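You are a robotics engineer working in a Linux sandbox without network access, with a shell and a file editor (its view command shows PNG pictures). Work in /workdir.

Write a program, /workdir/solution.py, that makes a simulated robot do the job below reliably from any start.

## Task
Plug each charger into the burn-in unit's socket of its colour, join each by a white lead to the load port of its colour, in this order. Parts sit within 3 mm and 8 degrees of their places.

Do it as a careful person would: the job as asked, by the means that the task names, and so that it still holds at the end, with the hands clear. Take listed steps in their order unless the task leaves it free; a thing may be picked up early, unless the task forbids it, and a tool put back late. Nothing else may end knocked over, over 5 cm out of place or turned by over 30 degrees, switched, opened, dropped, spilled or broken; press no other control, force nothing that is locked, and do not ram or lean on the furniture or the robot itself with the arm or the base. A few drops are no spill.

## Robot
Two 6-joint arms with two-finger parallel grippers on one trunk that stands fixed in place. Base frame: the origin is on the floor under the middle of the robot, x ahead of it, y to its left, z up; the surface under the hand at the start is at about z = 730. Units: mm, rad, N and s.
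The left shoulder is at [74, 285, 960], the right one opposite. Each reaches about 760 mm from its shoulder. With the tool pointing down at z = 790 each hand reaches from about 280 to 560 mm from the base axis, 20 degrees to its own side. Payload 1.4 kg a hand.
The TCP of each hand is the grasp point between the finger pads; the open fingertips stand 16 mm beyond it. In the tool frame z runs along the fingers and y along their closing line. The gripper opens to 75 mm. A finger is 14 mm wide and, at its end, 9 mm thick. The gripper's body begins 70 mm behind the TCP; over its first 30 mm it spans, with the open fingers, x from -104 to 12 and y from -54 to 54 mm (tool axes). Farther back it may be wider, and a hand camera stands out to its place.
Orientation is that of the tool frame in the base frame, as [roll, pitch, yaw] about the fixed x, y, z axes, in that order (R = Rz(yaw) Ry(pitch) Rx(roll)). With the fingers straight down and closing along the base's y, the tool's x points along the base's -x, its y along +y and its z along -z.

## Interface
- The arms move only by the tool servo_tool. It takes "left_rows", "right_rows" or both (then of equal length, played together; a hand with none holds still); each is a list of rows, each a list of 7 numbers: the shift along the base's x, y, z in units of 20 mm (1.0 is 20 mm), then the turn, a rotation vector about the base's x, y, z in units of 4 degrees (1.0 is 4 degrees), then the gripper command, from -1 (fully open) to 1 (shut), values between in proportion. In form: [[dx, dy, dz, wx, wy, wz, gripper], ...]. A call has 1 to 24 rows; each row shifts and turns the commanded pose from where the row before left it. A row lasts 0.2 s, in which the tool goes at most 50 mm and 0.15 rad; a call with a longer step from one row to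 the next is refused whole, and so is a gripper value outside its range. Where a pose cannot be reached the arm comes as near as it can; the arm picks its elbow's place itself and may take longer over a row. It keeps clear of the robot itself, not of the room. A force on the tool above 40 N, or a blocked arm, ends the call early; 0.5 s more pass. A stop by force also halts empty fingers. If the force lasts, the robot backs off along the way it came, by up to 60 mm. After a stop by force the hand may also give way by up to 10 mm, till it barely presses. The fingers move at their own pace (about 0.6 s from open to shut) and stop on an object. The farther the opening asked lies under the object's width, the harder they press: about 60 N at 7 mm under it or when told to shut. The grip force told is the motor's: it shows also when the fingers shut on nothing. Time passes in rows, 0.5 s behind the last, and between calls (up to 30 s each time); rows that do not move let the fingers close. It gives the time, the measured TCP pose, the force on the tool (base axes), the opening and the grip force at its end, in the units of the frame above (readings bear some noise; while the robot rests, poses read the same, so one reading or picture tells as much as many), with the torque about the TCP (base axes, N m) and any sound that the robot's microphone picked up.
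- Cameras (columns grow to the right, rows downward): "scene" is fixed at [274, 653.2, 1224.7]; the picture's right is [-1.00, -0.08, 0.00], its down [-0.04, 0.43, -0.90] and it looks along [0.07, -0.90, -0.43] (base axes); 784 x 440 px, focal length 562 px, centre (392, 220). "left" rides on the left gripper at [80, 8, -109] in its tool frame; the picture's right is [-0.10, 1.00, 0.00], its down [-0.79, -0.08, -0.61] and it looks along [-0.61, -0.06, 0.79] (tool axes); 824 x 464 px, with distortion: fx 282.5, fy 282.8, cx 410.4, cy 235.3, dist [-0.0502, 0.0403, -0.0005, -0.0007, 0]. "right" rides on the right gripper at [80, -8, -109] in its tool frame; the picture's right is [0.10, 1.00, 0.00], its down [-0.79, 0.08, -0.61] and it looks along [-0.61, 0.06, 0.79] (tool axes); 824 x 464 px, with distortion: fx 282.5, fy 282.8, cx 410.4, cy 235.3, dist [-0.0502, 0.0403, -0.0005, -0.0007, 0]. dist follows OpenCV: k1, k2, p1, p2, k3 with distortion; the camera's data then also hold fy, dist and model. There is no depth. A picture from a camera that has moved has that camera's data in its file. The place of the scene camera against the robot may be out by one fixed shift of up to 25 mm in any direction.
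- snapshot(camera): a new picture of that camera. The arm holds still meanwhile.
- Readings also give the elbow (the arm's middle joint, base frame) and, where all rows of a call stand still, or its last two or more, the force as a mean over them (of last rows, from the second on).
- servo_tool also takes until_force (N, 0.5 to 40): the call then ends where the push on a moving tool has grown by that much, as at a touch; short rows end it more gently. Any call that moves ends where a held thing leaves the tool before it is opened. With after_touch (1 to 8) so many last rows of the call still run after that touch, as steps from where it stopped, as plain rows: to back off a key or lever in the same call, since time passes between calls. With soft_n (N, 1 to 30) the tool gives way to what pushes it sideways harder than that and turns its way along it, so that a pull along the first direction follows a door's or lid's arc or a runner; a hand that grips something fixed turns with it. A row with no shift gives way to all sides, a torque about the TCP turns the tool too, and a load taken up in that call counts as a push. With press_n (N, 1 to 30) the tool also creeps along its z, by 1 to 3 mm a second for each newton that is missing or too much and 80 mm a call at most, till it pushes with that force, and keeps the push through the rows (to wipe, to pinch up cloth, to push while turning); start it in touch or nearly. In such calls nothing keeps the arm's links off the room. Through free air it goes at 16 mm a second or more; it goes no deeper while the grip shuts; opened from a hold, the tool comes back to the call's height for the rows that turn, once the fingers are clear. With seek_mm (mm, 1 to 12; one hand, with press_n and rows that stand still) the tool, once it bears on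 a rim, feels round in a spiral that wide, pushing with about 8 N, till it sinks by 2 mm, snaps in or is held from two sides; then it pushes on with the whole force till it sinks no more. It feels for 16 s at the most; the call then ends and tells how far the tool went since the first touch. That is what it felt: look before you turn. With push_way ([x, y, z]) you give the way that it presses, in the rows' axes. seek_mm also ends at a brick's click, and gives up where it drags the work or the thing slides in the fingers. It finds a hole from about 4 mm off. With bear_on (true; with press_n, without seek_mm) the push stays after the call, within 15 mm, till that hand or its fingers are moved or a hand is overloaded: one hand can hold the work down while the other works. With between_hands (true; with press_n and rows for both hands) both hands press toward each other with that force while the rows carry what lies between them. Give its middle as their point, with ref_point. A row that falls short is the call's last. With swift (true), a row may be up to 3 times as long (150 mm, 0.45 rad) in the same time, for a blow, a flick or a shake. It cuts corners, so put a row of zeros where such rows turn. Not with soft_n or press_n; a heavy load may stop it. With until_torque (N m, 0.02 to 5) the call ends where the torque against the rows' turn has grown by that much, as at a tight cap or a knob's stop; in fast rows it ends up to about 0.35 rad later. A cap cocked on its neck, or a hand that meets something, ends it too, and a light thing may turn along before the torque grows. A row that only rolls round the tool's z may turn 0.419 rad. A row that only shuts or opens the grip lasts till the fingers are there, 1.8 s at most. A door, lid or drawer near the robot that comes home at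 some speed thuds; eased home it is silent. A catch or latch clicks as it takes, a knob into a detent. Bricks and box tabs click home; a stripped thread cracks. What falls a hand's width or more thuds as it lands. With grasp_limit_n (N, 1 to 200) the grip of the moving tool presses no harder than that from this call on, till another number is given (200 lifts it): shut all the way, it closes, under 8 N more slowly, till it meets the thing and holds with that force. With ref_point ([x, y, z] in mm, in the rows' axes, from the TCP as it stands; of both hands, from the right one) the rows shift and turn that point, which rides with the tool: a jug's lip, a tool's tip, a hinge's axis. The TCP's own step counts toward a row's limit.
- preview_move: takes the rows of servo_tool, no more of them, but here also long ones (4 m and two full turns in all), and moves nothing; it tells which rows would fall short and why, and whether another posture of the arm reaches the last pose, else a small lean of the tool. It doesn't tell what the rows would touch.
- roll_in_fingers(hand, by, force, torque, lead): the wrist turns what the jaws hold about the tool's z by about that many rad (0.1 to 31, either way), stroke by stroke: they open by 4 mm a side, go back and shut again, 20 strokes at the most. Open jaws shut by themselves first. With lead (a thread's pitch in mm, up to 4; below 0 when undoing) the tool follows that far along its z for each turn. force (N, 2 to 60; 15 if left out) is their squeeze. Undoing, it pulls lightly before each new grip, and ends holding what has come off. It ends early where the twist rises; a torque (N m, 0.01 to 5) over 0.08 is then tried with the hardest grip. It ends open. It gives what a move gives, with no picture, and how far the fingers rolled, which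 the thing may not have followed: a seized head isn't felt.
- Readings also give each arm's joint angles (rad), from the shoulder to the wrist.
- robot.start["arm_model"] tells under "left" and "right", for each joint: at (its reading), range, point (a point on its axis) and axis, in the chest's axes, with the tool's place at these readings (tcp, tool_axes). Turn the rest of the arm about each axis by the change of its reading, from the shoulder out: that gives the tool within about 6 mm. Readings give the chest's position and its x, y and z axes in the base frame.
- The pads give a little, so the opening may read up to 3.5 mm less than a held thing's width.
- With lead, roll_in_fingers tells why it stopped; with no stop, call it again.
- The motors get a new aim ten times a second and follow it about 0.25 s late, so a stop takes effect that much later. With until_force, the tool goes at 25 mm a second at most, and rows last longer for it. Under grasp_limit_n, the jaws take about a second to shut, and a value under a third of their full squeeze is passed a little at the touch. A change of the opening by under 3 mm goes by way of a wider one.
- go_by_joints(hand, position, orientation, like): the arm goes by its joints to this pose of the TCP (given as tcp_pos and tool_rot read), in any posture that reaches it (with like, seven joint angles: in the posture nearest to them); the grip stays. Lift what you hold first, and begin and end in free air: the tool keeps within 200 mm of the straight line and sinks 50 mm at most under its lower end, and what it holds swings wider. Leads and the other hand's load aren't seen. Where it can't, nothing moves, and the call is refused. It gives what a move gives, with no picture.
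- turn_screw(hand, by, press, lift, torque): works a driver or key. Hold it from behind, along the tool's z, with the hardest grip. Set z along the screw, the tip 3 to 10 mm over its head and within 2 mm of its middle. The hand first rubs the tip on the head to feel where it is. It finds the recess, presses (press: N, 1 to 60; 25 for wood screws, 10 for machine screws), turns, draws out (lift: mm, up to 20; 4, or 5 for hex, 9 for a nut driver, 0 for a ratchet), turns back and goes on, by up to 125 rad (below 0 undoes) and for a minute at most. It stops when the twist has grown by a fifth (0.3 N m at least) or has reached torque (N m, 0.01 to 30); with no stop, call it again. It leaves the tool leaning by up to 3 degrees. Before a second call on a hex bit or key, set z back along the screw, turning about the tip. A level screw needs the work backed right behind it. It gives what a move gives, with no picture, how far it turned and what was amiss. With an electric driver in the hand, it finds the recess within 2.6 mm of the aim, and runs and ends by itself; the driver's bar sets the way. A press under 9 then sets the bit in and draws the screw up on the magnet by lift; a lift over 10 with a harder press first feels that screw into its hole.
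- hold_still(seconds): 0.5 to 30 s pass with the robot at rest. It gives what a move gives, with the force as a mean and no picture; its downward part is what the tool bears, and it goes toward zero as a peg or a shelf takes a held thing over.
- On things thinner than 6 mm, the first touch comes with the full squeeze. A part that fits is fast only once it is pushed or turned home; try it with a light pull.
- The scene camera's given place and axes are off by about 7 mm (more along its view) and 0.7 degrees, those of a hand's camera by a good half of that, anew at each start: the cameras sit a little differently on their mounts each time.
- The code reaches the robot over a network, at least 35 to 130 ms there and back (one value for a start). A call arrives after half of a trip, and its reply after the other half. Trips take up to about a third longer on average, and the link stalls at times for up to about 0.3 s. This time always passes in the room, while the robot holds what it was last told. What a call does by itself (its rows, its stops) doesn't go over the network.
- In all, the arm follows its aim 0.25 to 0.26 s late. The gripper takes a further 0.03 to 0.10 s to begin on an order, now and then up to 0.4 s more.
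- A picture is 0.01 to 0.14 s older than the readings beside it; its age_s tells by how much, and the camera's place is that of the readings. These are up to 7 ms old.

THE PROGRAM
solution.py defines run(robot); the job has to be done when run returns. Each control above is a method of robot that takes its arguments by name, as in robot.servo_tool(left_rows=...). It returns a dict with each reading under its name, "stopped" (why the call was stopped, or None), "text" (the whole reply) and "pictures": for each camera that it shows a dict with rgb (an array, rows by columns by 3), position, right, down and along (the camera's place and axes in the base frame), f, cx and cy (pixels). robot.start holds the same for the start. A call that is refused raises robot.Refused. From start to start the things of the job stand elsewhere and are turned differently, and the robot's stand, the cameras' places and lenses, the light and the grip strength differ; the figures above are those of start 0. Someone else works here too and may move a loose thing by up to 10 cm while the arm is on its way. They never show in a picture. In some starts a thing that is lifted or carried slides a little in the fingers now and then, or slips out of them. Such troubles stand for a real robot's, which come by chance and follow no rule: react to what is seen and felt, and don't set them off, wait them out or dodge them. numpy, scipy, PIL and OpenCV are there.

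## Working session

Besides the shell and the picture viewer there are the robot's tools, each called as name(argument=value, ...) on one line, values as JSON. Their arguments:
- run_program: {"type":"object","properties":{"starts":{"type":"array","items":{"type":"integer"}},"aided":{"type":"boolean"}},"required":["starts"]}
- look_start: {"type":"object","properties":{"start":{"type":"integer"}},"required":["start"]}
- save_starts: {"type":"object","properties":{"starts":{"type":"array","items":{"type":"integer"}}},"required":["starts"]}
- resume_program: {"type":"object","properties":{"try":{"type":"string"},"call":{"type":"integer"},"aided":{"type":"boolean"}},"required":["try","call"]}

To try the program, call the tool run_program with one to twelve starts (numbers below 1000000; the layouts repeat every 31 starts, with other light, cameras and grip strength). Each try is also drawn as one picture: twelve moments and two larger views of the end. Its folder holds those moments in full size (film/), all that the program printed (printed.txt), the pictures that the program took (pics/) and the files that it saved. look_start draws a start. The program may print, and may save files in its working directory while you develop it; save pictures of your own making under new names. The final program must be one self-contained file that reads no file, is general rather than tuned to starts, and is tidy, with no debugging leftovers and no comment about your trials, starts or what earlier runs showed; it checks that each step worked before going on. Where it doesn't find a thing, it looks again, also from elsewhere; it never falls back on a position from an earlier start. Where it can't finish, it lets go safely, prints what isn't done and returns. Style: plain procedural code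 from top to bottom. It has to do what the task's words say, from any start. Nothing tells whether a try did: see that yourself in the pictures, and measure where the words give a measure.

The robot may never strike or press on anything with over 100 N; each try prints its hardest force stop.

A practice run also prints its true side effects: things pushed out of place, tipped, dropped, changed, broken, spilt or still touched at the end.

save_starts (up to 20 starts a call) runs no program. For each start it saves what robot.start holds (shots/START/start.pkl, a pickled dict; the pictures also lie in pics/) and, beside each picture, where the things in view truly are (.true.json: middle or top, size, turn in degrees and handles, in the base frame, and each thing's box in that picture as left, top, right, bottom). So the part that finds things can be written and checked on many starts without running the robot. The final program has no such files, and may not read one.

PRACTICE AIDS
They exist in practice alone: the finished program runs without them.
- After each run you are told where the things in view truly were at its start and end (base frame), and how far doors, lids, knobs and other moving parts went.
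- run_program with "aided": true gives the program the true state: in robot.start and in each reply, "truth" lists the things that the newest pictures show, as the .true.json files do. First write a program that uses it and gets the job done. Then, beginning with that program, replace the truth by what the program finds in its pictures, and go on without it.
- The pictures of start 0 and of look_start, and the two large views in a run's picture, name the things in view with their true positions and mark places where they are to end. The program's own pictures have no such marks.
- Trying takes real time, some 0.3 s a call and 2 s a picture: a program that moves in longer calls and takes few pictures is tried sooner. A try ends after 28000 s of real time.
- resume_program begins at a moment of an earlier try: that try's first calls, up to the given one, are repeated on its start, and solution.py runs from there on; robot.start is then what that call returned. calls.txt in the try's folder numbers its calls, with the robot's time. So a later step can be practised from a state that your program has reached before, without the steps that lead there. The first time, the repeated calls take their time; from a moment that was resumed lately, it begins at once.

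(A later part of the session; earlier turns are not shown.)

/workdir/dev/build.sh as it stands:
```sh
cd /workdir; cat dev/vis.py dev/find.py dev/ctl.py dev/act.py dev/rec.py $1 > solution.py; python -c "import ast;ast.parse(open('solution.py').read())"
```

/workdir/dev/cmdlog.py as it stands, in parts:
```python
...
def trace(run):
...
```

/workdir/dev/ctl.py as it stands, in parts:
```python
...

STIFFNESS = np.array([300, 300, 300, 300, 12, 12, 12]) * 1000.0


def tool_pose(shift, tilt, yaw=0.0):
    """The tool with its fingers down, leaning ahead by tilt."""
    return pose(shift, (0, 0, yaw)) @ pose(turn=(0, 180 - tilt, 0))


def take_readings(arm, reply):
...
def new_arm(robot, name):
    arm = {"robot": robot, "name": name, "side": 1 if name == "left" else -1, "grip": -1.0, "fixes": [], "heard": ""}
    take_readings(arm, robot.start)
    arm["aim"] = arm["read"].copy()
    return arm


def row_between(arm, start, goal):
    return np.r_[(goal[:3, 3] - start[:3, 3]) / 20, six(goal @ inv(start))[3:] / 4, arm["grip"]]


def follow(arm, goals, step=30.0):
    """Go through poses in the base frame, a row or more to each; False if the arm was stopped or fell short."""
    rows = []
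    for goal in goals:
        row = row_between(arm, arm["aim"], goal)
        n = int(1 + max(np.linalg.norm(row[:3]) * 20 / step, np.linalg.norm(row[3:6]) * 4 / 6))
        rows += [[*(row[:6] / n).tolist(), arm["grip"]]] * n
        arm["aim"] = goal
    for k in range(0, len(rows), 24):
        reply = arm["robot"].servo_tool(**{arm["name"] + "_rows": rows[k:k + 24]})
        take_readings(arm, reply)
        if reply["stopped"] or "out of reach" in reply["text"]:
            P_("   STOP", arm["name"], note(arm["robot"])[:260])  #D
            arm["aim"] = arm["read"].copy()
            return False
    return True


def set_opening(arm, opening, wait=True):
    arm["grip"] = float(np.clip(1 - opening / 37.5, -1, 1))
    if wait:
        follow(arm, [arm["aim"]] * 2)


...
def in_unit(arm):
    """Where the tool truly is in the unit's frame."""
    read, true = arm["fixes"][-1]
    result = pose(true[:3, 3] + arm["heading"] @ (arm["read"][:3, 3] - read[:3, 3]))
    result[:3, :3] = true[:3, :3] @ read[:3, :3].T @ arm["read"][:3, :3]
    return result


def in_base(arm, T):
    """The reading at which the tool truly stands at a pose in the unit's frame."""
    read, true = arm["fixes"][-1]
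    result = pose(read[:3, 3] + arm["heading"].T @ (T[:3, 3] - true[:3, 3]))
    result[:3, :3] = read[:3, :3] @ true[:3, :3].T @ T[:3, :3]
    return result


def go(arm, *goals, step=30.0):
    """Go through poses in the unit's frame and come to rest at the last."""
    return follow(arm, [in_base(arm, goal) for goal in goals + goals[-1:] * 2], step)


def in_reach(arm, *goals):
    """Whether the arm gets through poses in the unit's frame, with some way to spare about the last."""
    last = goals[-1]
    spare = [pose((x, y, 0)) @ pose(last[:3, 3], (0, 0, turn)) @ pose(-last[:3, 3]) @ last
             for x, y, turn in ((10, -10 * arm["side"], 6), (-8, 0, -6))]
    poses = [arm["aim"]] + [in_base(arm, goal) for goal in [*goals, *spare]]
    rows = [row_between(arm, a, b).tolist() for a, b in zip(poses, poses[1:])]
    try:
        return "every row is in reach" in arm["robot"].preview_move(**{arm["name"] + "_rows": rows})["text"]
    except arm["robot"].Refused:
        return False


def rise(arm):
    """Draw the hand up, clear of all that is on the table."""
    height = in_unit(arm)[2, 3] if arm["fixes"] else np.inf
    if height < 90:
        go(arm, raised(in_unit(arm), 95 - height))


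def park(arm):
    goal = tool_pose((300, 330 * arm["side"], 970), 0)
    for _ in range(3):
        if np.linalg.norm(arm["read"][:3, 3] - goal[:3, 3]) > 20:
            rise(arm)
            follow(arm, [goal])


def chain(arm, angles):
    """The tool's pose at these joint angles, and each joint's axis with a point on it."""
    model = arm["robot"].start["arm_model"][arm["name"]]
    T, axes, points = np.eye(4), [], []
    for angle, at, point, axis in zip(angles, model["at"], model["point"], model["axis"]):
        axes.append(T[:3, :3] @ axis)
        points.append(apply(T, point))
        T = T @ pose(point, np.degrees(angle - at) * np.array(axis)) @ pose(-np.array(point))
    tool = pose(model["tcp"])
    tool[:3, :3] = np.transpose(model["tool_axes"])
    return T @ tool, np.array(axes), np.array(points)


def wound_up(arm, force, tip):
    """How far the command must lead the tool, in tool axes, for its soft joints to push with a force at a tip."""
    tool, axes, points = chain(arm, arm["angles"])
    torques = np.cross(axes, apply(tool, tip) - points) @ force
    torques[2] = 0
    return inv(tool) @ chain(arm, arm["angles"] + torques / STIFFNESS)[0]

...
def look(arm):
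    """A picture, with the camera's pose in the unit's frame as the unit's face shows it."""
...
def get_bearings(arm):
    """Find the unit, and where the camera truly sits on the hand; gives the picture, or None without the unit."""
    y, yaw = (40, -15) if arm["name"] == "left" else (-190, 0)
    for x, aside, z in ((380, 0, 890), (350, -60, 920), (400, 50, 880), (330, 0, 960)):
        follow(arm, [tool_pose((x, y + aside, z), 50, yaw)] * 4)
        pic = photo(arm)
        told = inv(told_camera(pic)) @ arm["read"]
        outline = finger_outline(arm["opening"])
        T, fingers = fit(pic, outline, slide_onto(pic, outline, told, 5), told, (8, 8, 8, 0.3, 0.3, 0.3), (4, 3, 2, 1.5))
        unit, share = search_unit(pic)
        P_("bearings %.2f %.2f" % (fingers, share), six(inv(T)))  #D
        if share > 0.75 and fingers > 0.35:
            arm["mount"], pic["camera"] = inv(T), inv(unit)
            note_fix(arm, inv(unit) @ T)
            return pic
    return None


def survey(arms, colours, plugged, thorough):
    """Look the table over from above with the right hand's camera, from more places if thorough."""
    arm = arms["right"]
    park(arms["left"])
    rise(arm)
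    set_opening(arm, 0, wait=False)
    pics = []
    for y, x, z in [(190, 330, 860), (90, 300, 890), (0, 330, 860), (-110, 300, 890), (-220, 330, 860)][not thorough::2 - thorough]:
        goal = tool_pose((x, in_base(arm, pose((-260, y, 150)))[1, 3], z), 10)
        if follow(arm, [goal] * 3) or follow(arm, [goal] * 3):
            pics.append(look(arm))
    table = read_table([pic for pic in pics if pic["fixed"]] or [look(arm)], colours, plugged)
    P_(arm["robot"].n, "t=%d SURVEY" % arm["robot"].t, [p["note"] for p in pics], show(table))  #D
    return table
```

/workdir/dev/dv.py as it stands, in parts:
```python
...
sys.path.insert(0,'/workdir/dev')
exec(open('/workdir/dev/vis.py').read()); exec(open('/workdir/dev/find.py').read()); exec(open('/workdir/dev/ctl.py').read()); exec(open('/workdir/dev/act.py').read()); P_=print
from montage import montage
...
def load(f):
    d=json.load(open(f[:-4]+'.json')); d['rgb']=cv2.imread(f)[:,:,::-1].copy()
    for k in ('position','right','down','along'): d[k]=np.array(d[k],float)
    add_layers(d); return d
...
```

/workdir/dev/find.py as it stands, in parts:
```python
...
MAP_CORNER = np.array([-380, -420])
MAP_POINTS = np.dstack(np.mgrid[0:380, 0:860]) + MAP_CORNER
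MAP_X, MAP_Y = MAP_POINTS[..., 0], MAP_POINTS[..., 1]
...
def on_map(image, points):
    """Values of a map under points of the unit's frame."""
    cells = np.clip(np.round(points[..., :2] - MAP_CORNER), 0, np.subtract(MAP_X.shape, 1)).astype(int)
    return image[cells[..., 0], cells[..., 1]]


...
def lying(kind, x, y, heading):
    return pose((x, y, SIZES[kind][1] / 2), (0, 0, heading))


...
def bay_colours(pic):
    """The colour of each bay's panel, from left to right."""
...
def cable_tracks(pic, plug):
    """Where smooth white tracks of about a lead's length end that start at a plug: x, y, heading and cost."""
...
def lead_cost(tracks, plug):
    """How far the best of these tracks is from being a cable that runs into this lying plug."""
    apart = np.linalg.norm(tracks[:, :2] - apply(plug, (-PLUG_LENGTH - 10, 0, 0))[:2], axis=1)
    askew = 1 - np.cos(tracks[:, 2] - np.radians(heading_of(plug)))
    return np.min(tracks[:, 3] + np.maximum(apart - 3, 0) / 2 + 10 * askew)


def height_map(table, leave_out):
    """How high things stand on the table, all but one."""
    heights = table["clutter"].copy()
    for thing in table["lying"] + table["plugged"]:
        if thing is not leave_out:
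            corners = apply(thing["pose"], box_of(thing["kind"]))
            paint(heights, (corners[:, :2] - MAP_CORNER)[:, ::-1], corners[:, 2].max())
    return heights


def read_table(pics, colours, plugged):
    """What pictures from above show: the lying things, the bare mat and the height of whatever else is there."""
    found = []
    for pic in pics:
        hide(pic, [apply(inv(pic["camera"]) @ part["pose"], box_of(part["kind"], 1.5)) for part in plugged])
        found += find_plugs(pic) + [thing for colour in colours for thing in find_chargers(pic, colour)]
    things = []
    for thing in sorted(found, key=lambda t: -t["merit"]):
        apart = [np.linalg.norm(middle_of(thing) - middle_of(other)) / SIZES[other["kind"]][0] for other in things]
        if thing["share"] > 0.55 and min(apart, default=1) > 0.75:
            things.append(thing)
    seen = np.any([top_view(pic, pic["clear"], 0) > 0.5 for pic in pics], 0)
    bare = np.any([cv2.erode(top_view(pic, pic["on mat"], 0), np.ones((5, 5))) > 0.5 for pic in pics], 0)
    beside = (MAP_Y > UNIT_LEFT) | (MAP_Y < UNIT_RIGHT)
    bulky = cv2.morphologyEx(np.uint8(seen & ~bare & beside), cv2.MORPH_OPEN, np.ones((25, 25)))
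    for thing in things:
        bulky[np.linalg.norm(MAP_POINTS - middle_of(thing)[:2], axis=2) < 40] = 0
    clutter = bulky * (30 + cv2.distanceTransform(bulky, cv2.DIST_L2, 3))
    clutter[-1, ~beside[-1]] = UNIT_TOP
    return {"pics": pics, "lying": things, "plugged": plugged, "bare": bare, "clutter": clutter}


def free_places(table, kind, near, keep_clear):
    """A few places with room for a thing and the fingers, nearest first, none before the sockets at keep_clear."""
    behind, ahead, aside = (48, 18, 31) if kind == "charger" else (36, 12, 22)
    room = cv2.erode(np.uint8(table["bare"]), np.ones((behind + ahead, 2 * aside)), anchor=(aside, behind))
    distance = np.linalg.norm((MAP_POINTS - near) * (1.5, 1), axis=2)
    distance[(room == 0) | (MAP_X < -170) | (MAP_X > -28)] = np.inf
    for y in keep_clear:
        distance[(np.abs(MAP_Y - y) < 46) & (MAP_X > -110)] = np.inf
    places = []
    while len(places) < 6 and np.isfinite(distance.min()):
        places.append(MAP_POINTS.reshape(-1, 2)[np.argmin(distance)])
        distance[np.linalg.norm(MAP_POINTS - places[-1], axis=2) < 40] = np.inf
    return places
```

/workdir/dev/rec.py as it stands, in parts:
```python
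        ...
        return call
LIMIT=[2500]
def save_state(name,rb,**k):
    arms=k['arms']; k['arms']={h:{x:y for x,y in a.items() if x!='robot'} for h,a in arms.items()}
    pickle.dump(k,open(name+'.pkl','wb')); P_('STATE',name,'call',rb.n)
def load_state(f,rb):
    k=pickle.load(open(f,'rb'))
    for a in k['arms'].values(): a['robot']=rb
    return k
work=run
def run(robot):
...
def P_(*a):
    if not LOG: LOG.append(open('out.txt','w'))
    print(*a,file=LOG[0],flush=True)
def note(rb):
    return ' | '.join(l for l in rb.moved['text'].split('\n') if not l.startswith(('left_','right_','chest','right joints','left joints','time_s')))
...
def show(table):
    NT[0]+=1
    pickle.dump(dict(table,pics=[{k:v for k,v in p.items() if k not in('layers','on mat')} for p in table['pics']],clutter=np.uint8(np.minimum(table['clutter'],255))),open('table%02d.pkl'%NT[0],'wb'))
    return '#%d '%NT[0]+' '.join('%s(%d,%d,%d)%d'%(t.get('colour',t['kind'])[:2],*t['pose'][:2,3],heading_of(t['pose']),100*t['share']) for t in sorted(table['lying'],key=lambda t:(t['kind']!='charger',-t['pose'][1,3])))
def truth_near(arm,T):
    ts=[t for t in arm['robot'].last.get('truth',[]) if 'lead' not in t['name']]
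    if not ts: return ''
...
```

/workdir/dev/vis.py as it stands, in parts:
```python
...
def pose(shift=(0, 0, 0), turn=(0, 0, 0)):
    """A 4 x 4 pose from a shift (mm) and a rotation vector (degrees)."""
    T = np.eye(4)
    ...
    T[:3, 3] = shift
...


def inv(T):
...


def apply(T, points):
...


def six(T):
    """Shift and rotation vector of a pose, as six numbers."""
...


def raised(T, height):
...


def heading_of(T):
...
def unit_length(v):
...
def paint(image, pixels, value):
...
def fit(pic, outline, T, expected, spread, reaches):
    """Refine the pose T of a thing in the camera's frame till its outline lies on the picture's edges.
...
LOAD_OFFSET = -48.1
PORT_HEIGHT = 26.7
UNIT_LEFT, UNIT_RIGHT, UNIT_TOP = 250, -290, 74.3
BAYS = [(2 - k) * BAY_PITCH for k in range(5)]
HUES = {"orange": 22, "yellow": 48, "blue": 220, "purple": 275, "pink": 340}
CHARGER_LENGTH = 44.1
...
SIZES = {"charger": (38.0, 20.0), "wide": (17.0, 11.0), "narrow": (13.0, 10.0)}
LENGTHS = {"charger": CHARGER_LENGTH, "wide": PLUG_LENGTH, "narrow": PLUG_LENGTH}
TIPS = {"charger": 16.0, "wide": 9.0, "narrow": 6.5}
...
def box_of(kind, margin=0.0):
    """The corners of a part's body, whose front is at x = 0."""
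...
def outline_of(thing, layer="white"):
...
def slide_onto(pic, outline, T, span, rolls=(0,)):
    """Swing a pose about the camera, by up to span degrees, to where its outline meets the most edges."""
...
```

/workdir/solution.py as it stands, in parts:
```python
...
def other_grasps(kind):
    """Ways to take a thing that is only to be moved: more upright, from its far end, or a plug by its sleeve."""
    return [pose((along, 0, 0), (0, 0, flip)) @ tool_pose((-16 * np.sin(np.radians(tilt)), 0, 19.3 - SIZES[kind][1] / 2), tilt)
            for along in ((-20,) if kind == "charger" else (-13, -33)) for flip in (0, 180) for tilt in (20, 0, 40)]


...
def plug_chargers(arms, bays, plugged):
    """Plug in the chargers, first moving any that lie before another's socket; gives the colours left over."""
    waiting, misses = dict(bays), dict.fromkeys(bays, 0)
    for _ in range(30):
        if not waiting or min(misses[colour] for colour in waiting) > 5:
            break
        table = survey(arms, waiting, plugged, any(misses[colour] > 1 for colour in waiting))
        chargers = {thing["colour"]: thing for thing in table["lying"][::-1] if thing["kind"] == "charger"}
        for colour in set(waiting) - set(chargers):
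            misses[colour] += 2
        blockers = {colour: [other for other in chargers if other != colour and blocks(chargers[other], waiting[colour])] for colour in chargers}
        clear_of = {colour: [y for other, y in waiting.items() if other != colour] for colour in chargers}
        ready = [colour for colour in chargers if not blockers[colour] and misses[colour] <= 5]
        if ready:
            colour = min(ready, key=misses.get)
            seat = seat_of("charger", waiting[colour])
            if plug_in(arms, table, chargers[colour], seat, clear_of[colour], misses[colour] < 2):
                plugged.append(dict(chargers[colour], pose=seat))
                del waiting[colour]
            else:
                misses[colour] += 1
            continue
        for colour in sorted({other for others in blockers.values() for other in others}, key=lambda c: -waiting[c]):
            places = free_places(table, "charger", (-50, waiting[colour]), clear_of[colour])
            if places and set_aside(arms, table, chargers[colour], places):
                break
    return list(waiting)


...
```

```bash
cd /workdir; mkdir -p dev/old; cp dev/ctl.py dev/act.py dev/find.py dev/vis.py dev/old/; python - <<'E'
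import re
def sub(f,a,b,n=1):
    s=open(f).read(); assert s.count(a)>=1,(f,a); open(f,'w').write(s.replace(a,b) if n==0 else s.replace(a,b,n))
def between(f,a,b,new):
    s=open(f).read(); i=s.index(a); j=s.index(b,i) if b else len(s); open(f,'w').write(s[:i]+new+s[j:])
c='dev/ctl.py'
between(c,'def follow(','def set_opening','''def follow(arm, goals, step=30.0, **options):
    """Lead the command through poses in the base frame; False if the arm was stopped or fell short."""
    rows = []
    for goal in goals:
        row = row_between(arm, arm["aim"], goal)
        n = int(1 + max(np.linalg.norm(row[:3]) * 20 / step, np.linalg.norm(row[3:6]) * 4 / 6))
        rows += [[*(row[:6] / n).tolist(), arm["grip"]]] * n
        arm["aim"] = goal
    for k in range(0, len(rows), 24):
        reply = arm["robot"].servo_tool(**{arm["name"] + "_rows": rows[k:k + 24]}, **options)
        take_readings(arm, reply)
        if reply["stopped"] or "out of reach" in reply["text"]:
            P_(arm["robot"].n, "   STOP", arm["name"], note(arm["robot"])[:200], arm["force"])  #D
            arm["aim"] = arm["read"]
            return False
    return True


def travel(arm, *goals, step=30.0):
    """Go from where the tool has got to through poses in the base frame, and come to rest at the last."""
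    arm["aim"] = arm["read"]
    return follow(arm, goals + goals[-1:] * 2, step)


''')
between(c,'def go(','def chain','''def go(arm, *goals, step=30.0):
    """Go through poses in the unit's frame and come to rest at the last."""
    return travel(arm, *[in_base(arm, goal) for goal in goals], step=step)


def in_reach(arm, *goals):
    """Whether the arm gets through poses in the unit's frame, with some way to spare about the last."""
    last = goals[-1]
    spare = [pose((x, y, 0)) @ pose(last[:3, 3], (0, 0, turn)) @ pose(-last[:3, 3]) @ last
             for x, y, turn in ((10, -10 * arm["side"], 6), (-8, 0, -6))]
    poses = [arm["read"]] + [in_base(arm, goal) for goal in [*goals, *spare]]
    if any((T @ arm["mount"])[0, 3] < TRUNK_FRONT for T in poses[1:-2]):
        return False
    rows = [row_between(arm, a, b).tolist() for a, b in zip(poses, poses[1:])]
    try:
        return "every row is in reach" in arm["robot"].preview_move(**{arm["name"] + "_rows": rows})["text"]
    except arm["robot"].Refused:
        return False


def rise(arm):
    """Draw the hand up, clear of all that is on the table."""
    height = in_unit(arm)[2, 3] if arm["fixes"] else np.inf
    if height < 90:
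        go(arm, raised(in_unit(arm), 95 - height))


def park(arm):
    goal = tool_pose((300, 330 * arm["side"], 970), 0)
    for _ in range(3):
        if np.linalg.norm(arm["read"][:3, 3] - goal[:3, 3]) > 25:
            rise(arm)
            travel(arm, goal)


def touch_down(arm, goal):
    """Lower the hand to a pose in the unit's frame, the last of the way slowly, till it meets the table."""
    arm["aim"], goal = arm["read"], in_base(arm, goal)
    heights = np.r_[np.linspace(max(arm["read"][2, 3] - goal[2, 3], 5), 5, 5), np.arange(4.4, -6.5, -0.6)]
    follow(arm, [raised(goal, height) for height in heights], until_force=6)


''')
sub(c,'STIFFNESS = np.array([300, 300, 300, 300, 12, 12, 12]) * 1000.0\n','STIFFNESS = np.array([300, 300, 300, 300, 12, 12, 12]) * 1000.0\nTRUNK_FRONT = 215.0\n')
sub(c,'''    arm["aim"] = arm["read"].copy()
    return arm''','''    arm["aim"] = arm["read"]
    return arm''')
sub(c,'follow(arm, [tool_pose((x, y + aside, z), 50, yaw)] * 4)','travel(arm, tool_pose((x, y + aside, z), 50, yaw))')
between(c,'def survey(',None,'''def survey(arms, thorough):
    """Pictures of the table from above by the right hand's camera, from more places if thorough."""
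    arm = arms["right"]
    park(arms["left"])
    rise(arm)
    set_opening(arm, 0, wait=False)
    places = [(330, 190, 860), (300, 90, 890), (330, 0, 860), (300, -110, 890), (330, -220, 860)]
    pics = []
    for x, y, z in places if thorough else places[1::2]:
        goal = tool_pose((x, in_base(arm, pose((-260, y, 150)))[1, 3], z), 10)
        if travel(arm, goal) or travel(arm, goal):
            pics.append(look(arm))
    P_(arm["robot"].n, "t=%d SURVEY" % arm["robot"].t, [p["note"] for p in pics])  #D
    return [pic for pic in pics if pic["fixed"]] or [look(arm)]
''')
f='dev/find.py'
sub(f,'if thing["share"] > 0.55 and min(apart, default=1) > 0.75:','if thing["share"] > 0.4 and thing["merit"] > (0.8 if "colour" in thing else 0.55) and min(apart, default=1) > 0.75:')
sub(f,'''    return {"pics": pics, "lying": things, "plugged": plugged, "bare": bare, "clutter": clutter}''','''    P_("  table", show({"pics": pics, "lying": things, "plugged": plugged, "bare": bare, "clutter": clutter}))  #D
    return {"pics": pics, "lying": things, "plugged": plugged, "bare": bare, "clutter": clutter}''')
between(f,'def height_map','def read_table','''def paint_thing(image, thing, margin, value):
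    corners = apply(thing["pose"], box_of(thing["kind"], margin))
    paint(image, (corners[:, :2] - MAP_CORNER)[:, ::-1], value)


def height_map(table, leave_out):
    """How high things stand on the table, all but one."""
    heights = table["clutter"].copy()
    for thing in sorted(table["lying"] + table["plugged"], key=lambda thing: thing["pose"][2, 3]):
        if thing is not leave_out:
            paint_thing(heights, thing, 1, thing["pose"][2, 3] + SIZES[thing["kind"]][1] / 2)
    return heights


''')
between(f,'def free_places',None,'''def free_places(table, thing, near, least_x, keep_clear):
    """A few places with room for a thing and the fingers, best first, none before the sockets at keep_clear."""
    kind, bare = thing["kind"], np.uint8(table["bare"])
    paint_thing(bare, dict(thing, pose=thing["pose"] @ pose((TIPS[kind], 0, 0))), 6, 1)
    paint_thing(bare, thing, 9, 1)
    bare[height_map(table, thing) > 0] = 0
    cost = np.linalg.norm((MAP_POINTS - near) * (1.5, 1), axis=2) + np.linalg.norm(MAP_POINTS - thing["pose"][:2, 3], axis=2) / 4
    for aside, ahead, penalty in ((21, 12, 50), (14, 6, 100), (4, 2, np.inf)):
        left, behind = int(SIZES[kind][0] / 2 + aside), int(LENGTHS[kind] + 4)
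        kernel = np.ones((behind + int(TIPS[kind] + ahead), 2 * left))
        cost[cv2.erode(bare, kernel, anchor=(left, behind)) == 0] += penalty
    cost[(MAP_X < least_x) | (MAP_X > -28) | (MAP_Y > UNIT_LEFT - 22) | (MAP_Y < UNIT_RIGHT)] = np.inf
    for y in keep_clear:
        cost[(np.abs(MAP_Y - y) < 52) & (MAP_X > -105)] = np.inf
    places = []
    while len(places) < 6 and np.isfinite(cost.min()):
        places.append((cost.min(), MAP_POINTS.reshape(-1, 2)[np.argmin(cost)]))
        cost[np.linalg.norm(MAP_POINTS - places[-1][1], axis=2) < 35] = np.inf
    return places
''')
E
cat > dev/act.py <<'E'

# ---------------------------------------------------------------- picking up and laying down

FINGER_ROOM = 12.0


def grasp_of(kind, along, tilt, flip=0):
    """The tool's pose on a lying part, with the fingertips down on the table that far along it."""
    lean = np.radians(tilt)
    height = 16 * np.cos(lean) + 6.5 * np.sin(lean) - SIZES[kind][1] / 2
    return pose((along, 0, 0), (0, 0, flip)) @ tool_pose((-16 * np.sin(lean), 0, height), tilt)


GRASPS = {"charger": grasp_of("charger", -23, 40), "wide": grasp_of("wide", -11.5, 40), "narrow": grasp_of("narrow", -14.5, 45)}


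def hand_points(opening):
    """Points on the fingers and round the camera, in the tool's frame."""
    t = np.linspace(0, 1, 30)[:, None]
    lines = [np.add(tip, t * np.array(way)) + (0, opening / 2, 0) for tip, way in (
        ((-6.5, 0, 16), (-97, 0, -71)), ((-6.5, 3, 16), (-97, 22, -71)), ((6.5, 0, 16), (5, 0, -86)), ((6.5, 3, 16), (5, 22, -86)))]
    camera = [(80 + x, y, -109 + z) for x in (-14, 14) for y in (0, 12, 24) for z in (-14, 14)]
    half = np.vstack(lines + [camera])
    return np.vstack([half, half * (1, -1, 1)])


def overlap(table, thing, tool):
    """How many points of the hand, opened for a thing and at this pose, would be inside other things."""
    points = apply(tool, hand_points(SIZES[thing["kind"]][0] + FINGER_ROOM))
    heights = on_map(height_map(table, thing), points)
    return np.sum((heights > 0) & (points[:, 2] < heights + 2))


def holds(arm):
    return arm["grip"] == 1 and arm["opening"] > 2


def see_lying(arm, thing, place, afresh):
    """The pose of a lying thing in a new picture, if it is found near a place; afresh allows it to be farther off."""
    pic, outline = look(arm), outline_of(thing, "off mat")
    expected, height = inv(pic["camera"]) @ place, 0.7 if pic["fixed"] else 8
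    spread = (15, 15, height, 0.5, 0.5, 10) if afresh else (2, 2, height, 0.5, 0.5, 3)
    T, share = fit(pic, outline, slide_onto(pic, outline, expected, 5 if afresh else 1.5), expected, spread, (4, 3, 2, 1.5))
    seen = pic["camera"] @ T
    P_(arm["robot"].n, " pick", pic["note"], "q%.2f" % share, six(seen)[[0, 1, 2, 5]], "off", six(inv(seen) @ in_unit(arm) @ inv(arm["grasp"])), "F", arm["force"], truth_near(arm, place))  #D
    return pose(seen[:3, 3], (0, 0, heading_of(seen))) if share > 0.45 else None


def pick(arm, thing, grasp):
    """Take a lying thing and lift it; gives it with its pose in the hand, or None with the hand empty."""
    width, height = SIZES[thing["kind"]]
    arm["grasp"] = grasp  #D
    set_opening(arm, width + FINGER_ROOM, wait=False)
    go(arm, raised(thing["pose"] @ grasp, 110), raised(thing["pose"] @ grasp, 65))
    place = see_lying(arm, thing, thing["pose"], True)
    for attempt in range(5):
        if place is None or not go(arm, raised(place @ grasp, height + 5), step=12):
            return None
        place = see_lying(arm, thing, place, False)
        if place is None or np.linalg.norm((inv(place) @ in_unit(arm) @ inv(grasp))[:2, 3]) > 3.5 + attempt:
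            continue
        touch_down(arm, place @ grasp)
        seen = see_lying(arm, thing, place, False)
        x, y, z, _, pitch, _ = six(grasp @ inv(in_unit(arm)) @ (place if seen is None else seen))
        if -2.5 < x < 4 and abs(y) < 5 and z > -5:
            set_opening(arm, 0)
            go(arm, raised(in_unit(arm), 30), step=10)
            P_("  gripped", arm["opening"], np.array([x, y, z, pitch]))  #D
            return dict(thing, held=inv(grasp) @ pose((x, 0, min(z + 1.5, 0)), (0, pitch, 0))) if holds(arm) else None
    return None


def carry(arm, goal):
    """Bring the tool to a pose over the things on the table."""
    here = in_unit(arm)
    go(arm, raised(here, max(0, 64 - here[2, 3])), raised(goal, max(0, 64 - goal[2, 3])), goal, step=20)


def let_go(arm, kind):
    set_opening(arm, SIZES[kind][0] + FINGER_ROOM)
    here = in_unit(arm)
    back = -20 * unit_length(here[:3, 1] @ pose(turn=(0, 0, 90))[:3, :3])
    go(arm, pose(back * (1, 1, 0) + (0, 0, 35)) @ here, step=10)


def lay_down(arm, part, place):
    """Set a held part down at a lying pose and let go."""
    goal = place @ inv(part["held"])
    carry(arm, raised(goal, 40))
    look(arm)
    if holds(arm):
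        go(arm, raised(goal, 15), step=12)
        touch_down(arm, goal)
    let_go(arm, part["kind"])


def other_grasps(kind):
    """Ways to take a thing that is only to be moved: more upright, from its far end, or a plug by its sleeve."""
    return [grasp_of(kind, along, tilt, flip) for along in ((-20,) if kind == "charger" else (-13, -30))
            for tilt, flip in ((20, 0), (0, 0), (40, 0), (20, 180), (0, 180))]


def set_aside(arms, table, thing, places):
    """Move a lying thing to one of some free places, turned toward the unit; False if no hand can."""
    kind, heading = thing["kind"], heading_of(thing["pose"])
    for grasp in sorted(other_grasps(kind), key=lambda grasp: overlap(table, thing, thing["pose"] @ grasp)):
        taken = thing["pose"] @ grasp
        way = [raised(taken, 110), taken]
        targets = [lying(kind, *spot, heading * rest) for rest in (0, 0.5) for _, spot in places]
        targets = [place for place in targets if overlap(table, thing, place @ grasp) <= 2]
        for arm in (arm for arm in (arms["right"], arms["left"]) if targets and in_reach(arm, *way)):
            for place in targets:
                if in_reach(arm, *way, raised(taken, 45), raised(place @ grasp, 45), place @ grasp):
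                    P_("SET ASIDE", arm["name"], kind, thing.get("colour"), six(thing["pose"])[[0, 1, 5]], six(place)[[0, 1, 5]], six(grasp), overlap(table, thing, taken))  #D
                    part = pick(arm, thing, grasp)
                    if part:
                        lay_down(arm, part, place)
                    return True
    return False

# ---------------------------------------------------------------- plugging in

def tip_of(part):
    return part["held"] @ pose((TIPS[part["kind"]], 0, 0))


def see_in_hand(arm, part, seat):
    """Dip the part before its seat, with the mat behind it, and measure how it sits in the fingers; False if it won't do."""
    carry(arm, seat @ pose((-45, 0, 8), (0, 20, 0)) @ inv(tip_of(part)))
    pic = look(arm)
    outline, expected = outline_of(part), inv(arm["mount"]) @ part["held"]
    T, share = fit(pic, outline, expected, expected, (0.7, 0.5, 0.7, 0.3, 0.7, 0.3), (3, 2, 1.5))
    if share < 0.8 and holds(arm):
        starts = [expected @ pose((x, 0, z), (0, pitch, 0)) for x in (-6, 0, 6) for z in range(-6, 7, 2) for pitch in (-12, 0, 12)]
        slid = max((fit(pic, outline, start, expected, (5, 0.5, 5, 0.3, 10, 0.3), (4, 3, 2, 1.5)) for start in starts), key=lambda r: r[1])
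        P_("  search %.2f %.2f" % (share, slid[1]), six(inv(expected) @ slid[0]))  #D
        if slid[1] > share + 0.15:
            T, share = slid
    P_(arm["robot"].n, " in hand q%.2f" % share, pic["note"], six(GRASPS[part["kind"]] @ part["held"])[[0, 2, 4]], "->", six(GRASPS[part["kind"]] @ arm["mount"] @ T), arm["opening"], truth_near(arm, pic["camera"] @ T), six(pic["camera"] @ T)[[2, 4]])  #D
    part["held"] = arm["mount"] @ T
    hand = apply(seat @ inv(part["held"]), hand_points(arm["opening"]))
    face = np.where(hand[:, 2] < PORT_HEIGHT + 12, seat[0, 3], np.where(hand[:, 2] < UNIT_TOP + 3, 0, np.inf))
    fits = np.all(hand[:, 0] < face - 1.5) and hand[:, 2].min() > 9
    gripped = abs(arm["opening"] + 1.3 - SIZES[part["kind"]][0]) < 1.8
    return pic["fixed"] and share > 0.4 and fits and gripped


def tip_offset(arm, part, seat):
    """Where a new picture shows the part's tip: its depth in the socket and how far aside and above."""
    pic = look(arm)
    e = six(inv(seat) @ in_unit(arm) @ tip_of(part))
    P_(arm["robot"].n, "  tip", pic["note"], e, "F", arm["force"], truth_near(arm, seat), arm["heard"])  #D
    return e[:3]


def press(arm, part, goal, steps):
    """Command the tool through steps: each a shift from a goal, in the unit's axes, and a force to push ahead with."""
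    ahead, tip = arm["heading"][0], tip_of(part)[:3, 3]
    follow(arm, [pose(arm["heading"].T @ (x, y, z)) @ goal @ wound_up(arm, force * ahead, tip) for x, y, z, force in steps])


def corrected(arm, goal, error):
    return pose(-arm["heading"].T @ error) @ goal


def find_mouth(arm, part, seat, wanted):
    """Peck at a socket, correcting the aim by sight, till the tip lands as wanted or enters; gives the aim and the depth."""
    side = 7 * np.sign(arm["angles"][0])  # The same run-up each time takes up the joints' play and friction alike.
    run_up = [(x, y, 0, 0) for x, y in ((-7, 0), (-11, 0), (-13, side), (-13, side), (-12, 0.4 * side), (-11, 0), (-8, 0), (-6, 0))]
    touch = [(x, 0, z, force) for x, z, force in (
        (-4, 0, 0), (-2, 0, 0), (0, 0, 0), (1, 0, 0), (1, 0, 1), (1, 0, 2), (1, 1, 3), (1, -1, 4), (1, 0, 4), (1, 0, 6), (1, 0, 8))]
    arm["aim"], goal = arm["read"], in_base(arm, seat @ inv(tip_of(part)))
    press(arm, part, goal, [(-22, 0, 0, 0)] + 2 * run_up[1:] + [(-5, 0, 0, 0)] * 2)
    goal = corrected(arm, goal, tip_offset(arm, part, seat) - (-5, *wanted))
    face = 1.7
    for peck in range(4):
        press(arm, part, goal, run_up + touch)
        depth, *miss = tip_offset(arm, part, seat) - (0, *wanted)
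        if depth > face + 1.8 or np.abs(miss).max() < 1.1 or peck == 3 or not holds(arm):
            return goal, depth
        face, goal = min(face, depth), corrected(arm, goal, 0.8 * np.r_[0, miss])


def push_home(arm, part, seat, goal, depth):
    """Push on, harder at each step, till the part snaps in or goes no deeper, then ease off; True if it snapped in."""
    full, force, stalls, arm["heard"] = TIPS[part["kind"]], 8, 0, ""
    for _ in range(10):
        ahead, force = min(depth + 2, full), min(force + 4, 20)
        press(arm, part, goal, [(depth, 0, 0, force - 2), (ahead, 0, 1, force - 1), (ahead, 0, -1, force), (ahead, 0, 0, force)])
        before, depth = depth, tip_offset(arm, part, seat)[0]
        home = "snap" in arm["heard"] and depth > full - 3
        stalls += force == 20 and depth - before < 0.4
        if home or stalls > 2 * (depth > 4) or not holds(arm):
            break
        if depth - before > 2:
            force -= 4
    press(arm, part, goal, [(depth, 0, 1.5 * (1 - share), force * share) for share in (0.75, 0.5, 0.25, 0, 0)])
    return home or depth > full - 1.5 and stalls > 2


def insert(arm, part, seat):
    """Bring a held part to its seat and push it home, aiming a little elsewhere each time that fails."""
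    for wanted in ((0, 0), (0, -1.3), (0, 1.3), (-0.8, -2.4), (0.8, 2.4)):
        if not (holds(arm) and see_in_hand(arm, part, seat)):
            return False
        if push_home(arm, part, seat, *find_mouth(arm, part, seat, wanted)):
            return True
        for _ in range(3):
            depth = (inv(seat) @ in_unit(arm) @ tip_of(part))[0, 3]
            if depth > -5:
                go(arm, pose((-10 - depth, 0, 0)) @ in_unit(arm), step=4)
    return False


def seated_pose(pic, part):
    """The pose of a part that a picture shows at its seat, or None."""
    outline, expected = outline_of(part), inv(pic["camera"]) @ part["pose"]
    T, share = fit(pic, outline, expected, expected, (2, 1, 0.5, 1, 2, 2), (5, 4, 3, 2, 1.5))
    off = six(inv(expected) @ T)
    P_("  seated?", part["kind"], pic["note"], "q%.2f" % share, off)  #D
    return pic["camera"] @ T if share > 0.4 and np.linalg.norm(off[:3]) < 4 else None


def places_for(arms, table, thing, y, keep_clear):
    """Free places from which a thing can well be taken to the socket at y."""
    least_x = TRUNK_FRONT + 175 - in_base(arms["right"], np.eye(4))[0, 3]
    return free_places(table, thing, (-50 if thing["kind"] == "charger" else -120, y), least_x, keep_clear)


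def plug_in(arms, table, thing, seat, keep_clear, attempt):
    """One go at seating a lying thing; gives it seated, or None. One that lies awkwardly is moved to a better place instead."""
    kind, grasp = thing["kind"], GRASPS[thing["kind"]]
    places, taken = places_for(arms, table, thing, seat[1, 3], keep_clear), thing["pose"] @ grasp
    across = in_base(arms["right"], seat)[1, 3]
    able = [arm for arm in sorted(arms.values(), key=lambda arm: -across * arm["side"]) if across * arm["side"] > -50]
    arm = next((arm for arm in able if in_reach(arm, raised(taken, 110), taken)), None)
    P_("PLUG IN", kind, thing.get("colour"), six(thing["pose"])[[0, 1, 5]], "to", int(seat[1, 3]), arm and arm["name"], "overlap", overlap(table, thing, taken), "attempt", attempt)  #D
    awkward = (overlap(table, thing, taken) > 2) != (attempt % 3 == 2)  # Every third go is made the other way.
    if (arm is None or awkward) and set_aside(arms, table, thing, places) or arm is None:
        return None
    part = pick(arm, thing, grasp)
    if part is None:
        return None
    if not insert(arm, part, seat):
        if holds(arm):
            lay_down(arm, part, lying(kind, *places[0][1], 0) if places else thing["pose"])
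        return None
    let_go(arm, kind)
    for _ in range(3):
        seated = seated_pose(look(arm), dict(thing, pose=seat))
        if seated is not None:
            return dict(thing, pose=seated)
        go(arm, pose((-15, 0, 20)) @ in_unit(arm))
    return None

# ---------------------------------------------------------------- the job

def blocks(charger, y):
    """Whether a lying charger is in the way of another that goes into the socket at y."""
    corners = apply(charger["pose"], [(x, side, 0) for x in (0, -CHARGER_LENGTH) for side in (-17, 17)])
    return corners[:, 0].max() > -95 and corners[:, 1].min() < y + 28 and corners[:, 1].max() > y - 28


def look_over(arms, bays, plugged, thorough):
    loose = [colour for colour in bays if (colour, "charger") not in plugged]
    return read_table(survey(arms, thorough), loose, list(plugged.values()))


def plug_chargers(arms, bays, plugged):
    """Plug in the chargers, first moving any that lie before another's socket."""
    misses = dict.fromkeys(bays, 0)
    for _ in range(40):
        waiting = {colour: y for colour, y in bays.items() if (colour, "charger") not in plugged}
        if all(misses[colour] > 7 for colour in waiting):
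            return
        table = look_over(arms, bays, plugged, any(misses[colour] > 1 for colour in waiting))
        chargers = {thing["colour"]: thing for thing in table["lying"][::-1] if thing["kind"] == "charger"}
        for colour in set(waiting) - set(chargers):
            misses[colour] += 2
        blockers = {colour: [other for other in chargers if other != colour and blocks(chargers[other], waiting[colour])] for colour in chargers}
        clear_of = {colour: [y for other, y in waiting.items() if other != colour] for colour in chargers}
        ready = [colour for colour in chargers if not blockers[colour] and misses[colour] <= 7]
        if ready:
            colour = min(ready, key=lambda c: (misses[c] // 2, -sum(c in others for others in blockers.values())))
            part = plug_in(arms, table, chargers[colour], pose((-0.8, waiting[colour], PORT_HEIGHT)), clear_of[colour], misses[colour])
            if part:
                plugged[colour, "charger"] = part
            else:
                misses[colour] += 1
            continue
        places = {colour: places_for(arms, table, chargers[colour], waiting[colour], clear_of[colour])
                  for others in blockers.values() for colour in others}
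        for colour in sorted((colour for colour in places if places[colour]), key=lambda c: places[c][0][0]):
            if set_aside(arms, table, chargers[colour], places[colour]):
                break


def other_end(table, wide):
    """The lying narrow plug that the cable from a seated wide one runs to, or None."""
    narrows = [thing for thing in table["lying"] if thing["kind"] == "narrow"]
    costs = []
    for plug in [wide] + [thing for thing in table["lying"] if thing["kind"] == "wide"]:
        tracks = [cable_tracks(pic, plug["pose"]) for pic in table["pics"]]
        costs.append([min(20, *[lead_cost(track, narrow["pose"]) for track in tracks]) for narrow in narrows])
        if sum(cost < 20 for cost in costs[0]) < 2:
            break
    P_("  costs", np.array(costs).round(1).tolist())  #D
    pairs = dict(zip(*linear_sum_assignment(costs)))
    return narrows[pairs[0]] if 0 in pairs and costs[0][pairs[0]] < 20 else None


def join_bay(arms, bays, plugged, colour):
    """Run a lead from a plugged-in charger to its load port."""
    seats = {"wide": plugged[colour, "charger"]["pose"] @ pose((-CHARGER_LENGTH, 0, 0)),
             "narrow": pose((-0.8, bays[colour] + LOAD_OFFSET, PORT_HEIGHT))}
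    for kind, seat in seats.items():
        for attempt in range(9):
            if (colour, kind) in plugged:
                break
            table = look_over(arms, bays, plugged, attempt > 1)
            if kind == "wide":
                plugs = sorted((thing for thing in table["lying"] if thing["kind"] == kind), key=lambda thing: thing["pose"][1, 3])
                plug = plugs[min(attempt // 6, len(plugs) - 1)] if plugs else None
            else:
                plug = other_end(table, plugged[colour, "wide"])
            part = plug and plug_in(arms, table, plug, seat, [], attempt)
            if part:
                plugged[colour, kind] = part
        if (colour, kind) not in plugged:
            return


def do_job(arms, plugged):
    for arm in arms.values():
        park(arm["other"])
        pic = get_bearings(arm)
        if pic is None:
            print("The burn-in unit was not found.")
            return
    bays = dict(zip(bay_colours(pic), BAYS))
    P_(bays)  #D
    for _ in range(2):
        plug_chargers(arms, bays, plugged)
        save_state("s1", arms["left"]["robot"], arms=arms, bays=bays, plugged=plugged)  #D
        for colour in list(bays)[::-1]:
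            if (colour, "charger") in plugged:
                join_bay(arms, bays, plugged, colour)
        pics = survey(arms, True)
        for key, part in list(plugged.items()):
            if all(seated_pose(pic, part) is None for pic in pics):
                del plugged[key]
        if len(plugged) == 3 * len(bays):
            return
        P_("MISSING", [(c, k) for c in bays for k in SIZES if (c, k) not in plugged]); return  #D


def run(robot):
    arms = {name: new_arm(robot, name) for name in ("left", "right")}
    arms["left"]["other"], arms["right"]["other"] = arms["right"], arms["left"]
    plugged = {}
    do_job(arms, plugged)
    for arm in arms.values():
        park(arm)
    for colour in HUES:
        if (colour, "charger") not in plugged:
            print(f"Not done: the {colour} charger is not plugged in.")
        if (colour, "wide") not in plugged or (colour, "narrow") not in plugged:
            print(f"Not done: the {colour} charger is not joined to its load port.")
    if len(plugged) == 3 * len(HUES):
        print("All five chargers are plugged in and joined to their load ports.")
E
```

```text
(no output)
```

```bash
cd /workdir; python - <<'E'
def sub(f,a,b):
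    s=open(f).read(); assert s.count(a)==1,(f,a,s.count(a)); open(f,'w').write(s.replace(a,b))
a='dev/act.py'; c='dev/ctl.py'
sub(a,'grasp_of("charger", -23, 40), "wide": grasp_of("wide", -11.5, 40), "narrow": grasp_of("narrow", -14.5, 45)','grasp_of("charger", -24, 40), "wide": grasp_of("wide", -12, 40), "narrow": grasp_of("narrow", -15.5, 45)')
sub(a,'(-13, -30)','(-13, -33)')
sub(a,'''full, force, stalls, arm["heard"] = TIPS[part["kind"]], 8, 0, ""''','''full, force, stalls = TIPS[part["kind"]], 8, 0''')
sub(a,'''    face = 1.7\n''','''    face, arm["heard"] = 1.7, ""\n''')
sub(a,'''        if sum(cost < 20 for cost in costs[0]) < 2:
            break
''','')
sub(a,'''key=lambda c: (misses[c] // 2, -sum(c in others for others in blockers.values())))''','key=misses.get)')
sub(a,'''(c, k) not in plugged]); return  #D''','''(c, k) not in plugged])  #D''')
sub(a,'''    arm["grasp"] = grasp  #D\n''','''    arm["grasp"] = grasp  #D\n    park(arm["other"])\n''')
sub(c,'''    last = goals[-1]\n''','''    park(arm["other"])\n    last = goals[-1]\n''')
sub('dev/rec.py',"if x!='robot'}","if x not in('robot','other')}")
sub('dev/rec.py',"    for a in k['arms'].values(): a['robot']=rb\n","    for a in k['arms'].values(): a['robot']=rb\n    A=k['arms']; A['left']['other'],A['right']['other']=A['right'],A['left']\n")
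sub('dev/rec.py','LIMIT=[2500]','LIMIT=[1100]')
E
cat > dev/t23.py <<'E'
import sys; sys.path.insert(0,'/workdir/dev')
from cmdlog import *
for run in ('014_start1','014_start0','014_start6'):
    o=trace(run); m=pickle.load(open('/workdir/runs/%s/s1.pkl'%run,'rb'))['arms']
    rows=[]
    for n,c in o.items():
        cam=(c['read']@m[c['h']]['mount'])[:3,3]
        if cam[0]<240 and cam[2]<930: rows.append((n,c['h'][0],cam,c['F'],str(c['r']['stopped'])[-70:-40] if c['r']['stopped'] else '', 'OOR'*('out of reach' in c['r']['text'])))
    for r in rows[:32]: print(run[4:],*r)
E
python dev/t23.py
```

```text
start1 348 r [ 184.7 -336.5  854.3] [0.7 0.9 7.4] (hand on the robot's body); th 
start1 350 r [ 184.8 -336.6  854.4] [0.  0.7 4.3] (hand on the robot's body); th 
start1 351 r [ 185.5 -336.5  859.2] [ 0.4  0.8 -1.7]  
start1 357 r [ 184.  -337.3  854.4] [1.8 1.2 7.7] (hand on the robot's body); th 
start1 359 r [ 184.  -337.3  854.4] [0.3 0.1 5.6]  OOR
start1 360 r [ 184.2 -336.9  859.2] [ 0.3 -0.7 -0.4]  
start1 372 r [ 183.8 -340.6  854.7] [ 0.3 -0.1  6.2] (hand on the robot's body); th 
start1 374 r [ 184.2 -340.1  856. ] [ 0.2  0.2 -1.9]  OOR
start1 386 r [ 182.5 -339.8  854.9] [-0.9  0.5  5.6] (hand on the robot's body); th 
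start1 388 r [ 182.5 -339.4  854.9] [-0.6  0.5  5. ]  OOR
start1 389 r [ 182.5 -339.8  858.4] [-0.6  0.3 -1.5]  
start1 401 r [ 182.6 -340.7  855.4] [-0.7  0.2  5.8] (hand on the robot's body); th 
start1 403 r [ 183.1 -340.6  856.3] [-0.3  0.1 -2. ]  OOR
start1 417 r [ 215.  -346.3  888.7] [-0.6 -0.5  1. ]  
start1 419 r [ 214.2 -344.9  848.2] [-1.6 -0.1  0.4]  
start1 421 r [ 214.9 -345.1  821.8] [ 0.4 -0.2  1.3]  
start1 423 r [ 215.2 -345.1  820.1] [-0.9  0.2  1. ]  
start1 425 r [ 218.7 -345.1  820. ] [-1.4 -0.4  0.5]  
start1 427 r [ 218.4 -345.5  819.8] [-0.1  1.   0.4]  
start1 429 r [ 216.7 -345.6  819.7] [0.3 0.7 0.1]  
start1 431 r [ 217.2 -345.5  820.2] [-1.2  0.3  0.3]  
start1 432 r [ 215.1 -345.2  849.6] [ 0.3  0.  -2.1]  
start1 519 r [ 239.3 -341.5  796.4] [-1.7  2.1  3.8] s are from after the stop); th 
start1 520 r [ 236.5 -341.3  797.6] [ 0.4 -0.5 -0.3]  
start1 521 r [ 214.9 -340.4  834.7] [ 0.5 -0.2 -1. ]  
start1 522 r [ 211.5 -340.8  874.1] [ 0.2  0.8 -1.5]  
start1 534 r [ 229.3 -344.2  844.5] [ 0.2 -0.1  1.3]  
start1 536 r [ 230.5 -344.3  804.6] [0.5 1.3 1.4]  
start1 538 r [ 228.8 -346.6  779. ] [-0.5 -0.3  1.3]  
start1 540 r [ 230.5 -345.7  777.9] [-1.8 -1.2  0.3]  
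start1 542 r [ 231.2 -344.7  777.2] [-1.3  0.   2.8]  
start1 544 r [ 231.7 -344.9  776.9] [-0.8 -0.1  1.1]  
start0 1104 l [232.   88.5 779.7] [ 1.7 -0.9 -2.3]  
start0 1105 l [227.5  88.7 828.2] [ 0.9  0.6 -1.9]  
start6 299 r [ 235.4 -387.3  849. ] [-0.2  1.1  2.1]  
start6 301 r [ 236.  -384.3  806.3] [0.3 0.  1.5]  
start6 303 r [ 232.8 -382.2  782.1] [-11.2  -1.9  20.8]  
start6 305 r [ 233.1 -381.4  782.1] [-17.   -3.5  28.8]  
start6 307 r [ 232.8 -380.5  782.8] [-14.1  -3.3  22.1]  
start6 309 r [ 233.  -380.5  783.1] [-9.9 -2.6 14. ]  
start6 311 r [ 236.  -380.2  783.6] [-0.2 -0.6  0. ]  
start6 313 r [ 236.3 -379.9  783.4] [-0.5 -0.1 -0.4]  
start6 314 r [ 237.4 -380.8  811.8] [ 0.8 -0.1 -1.3]  
```

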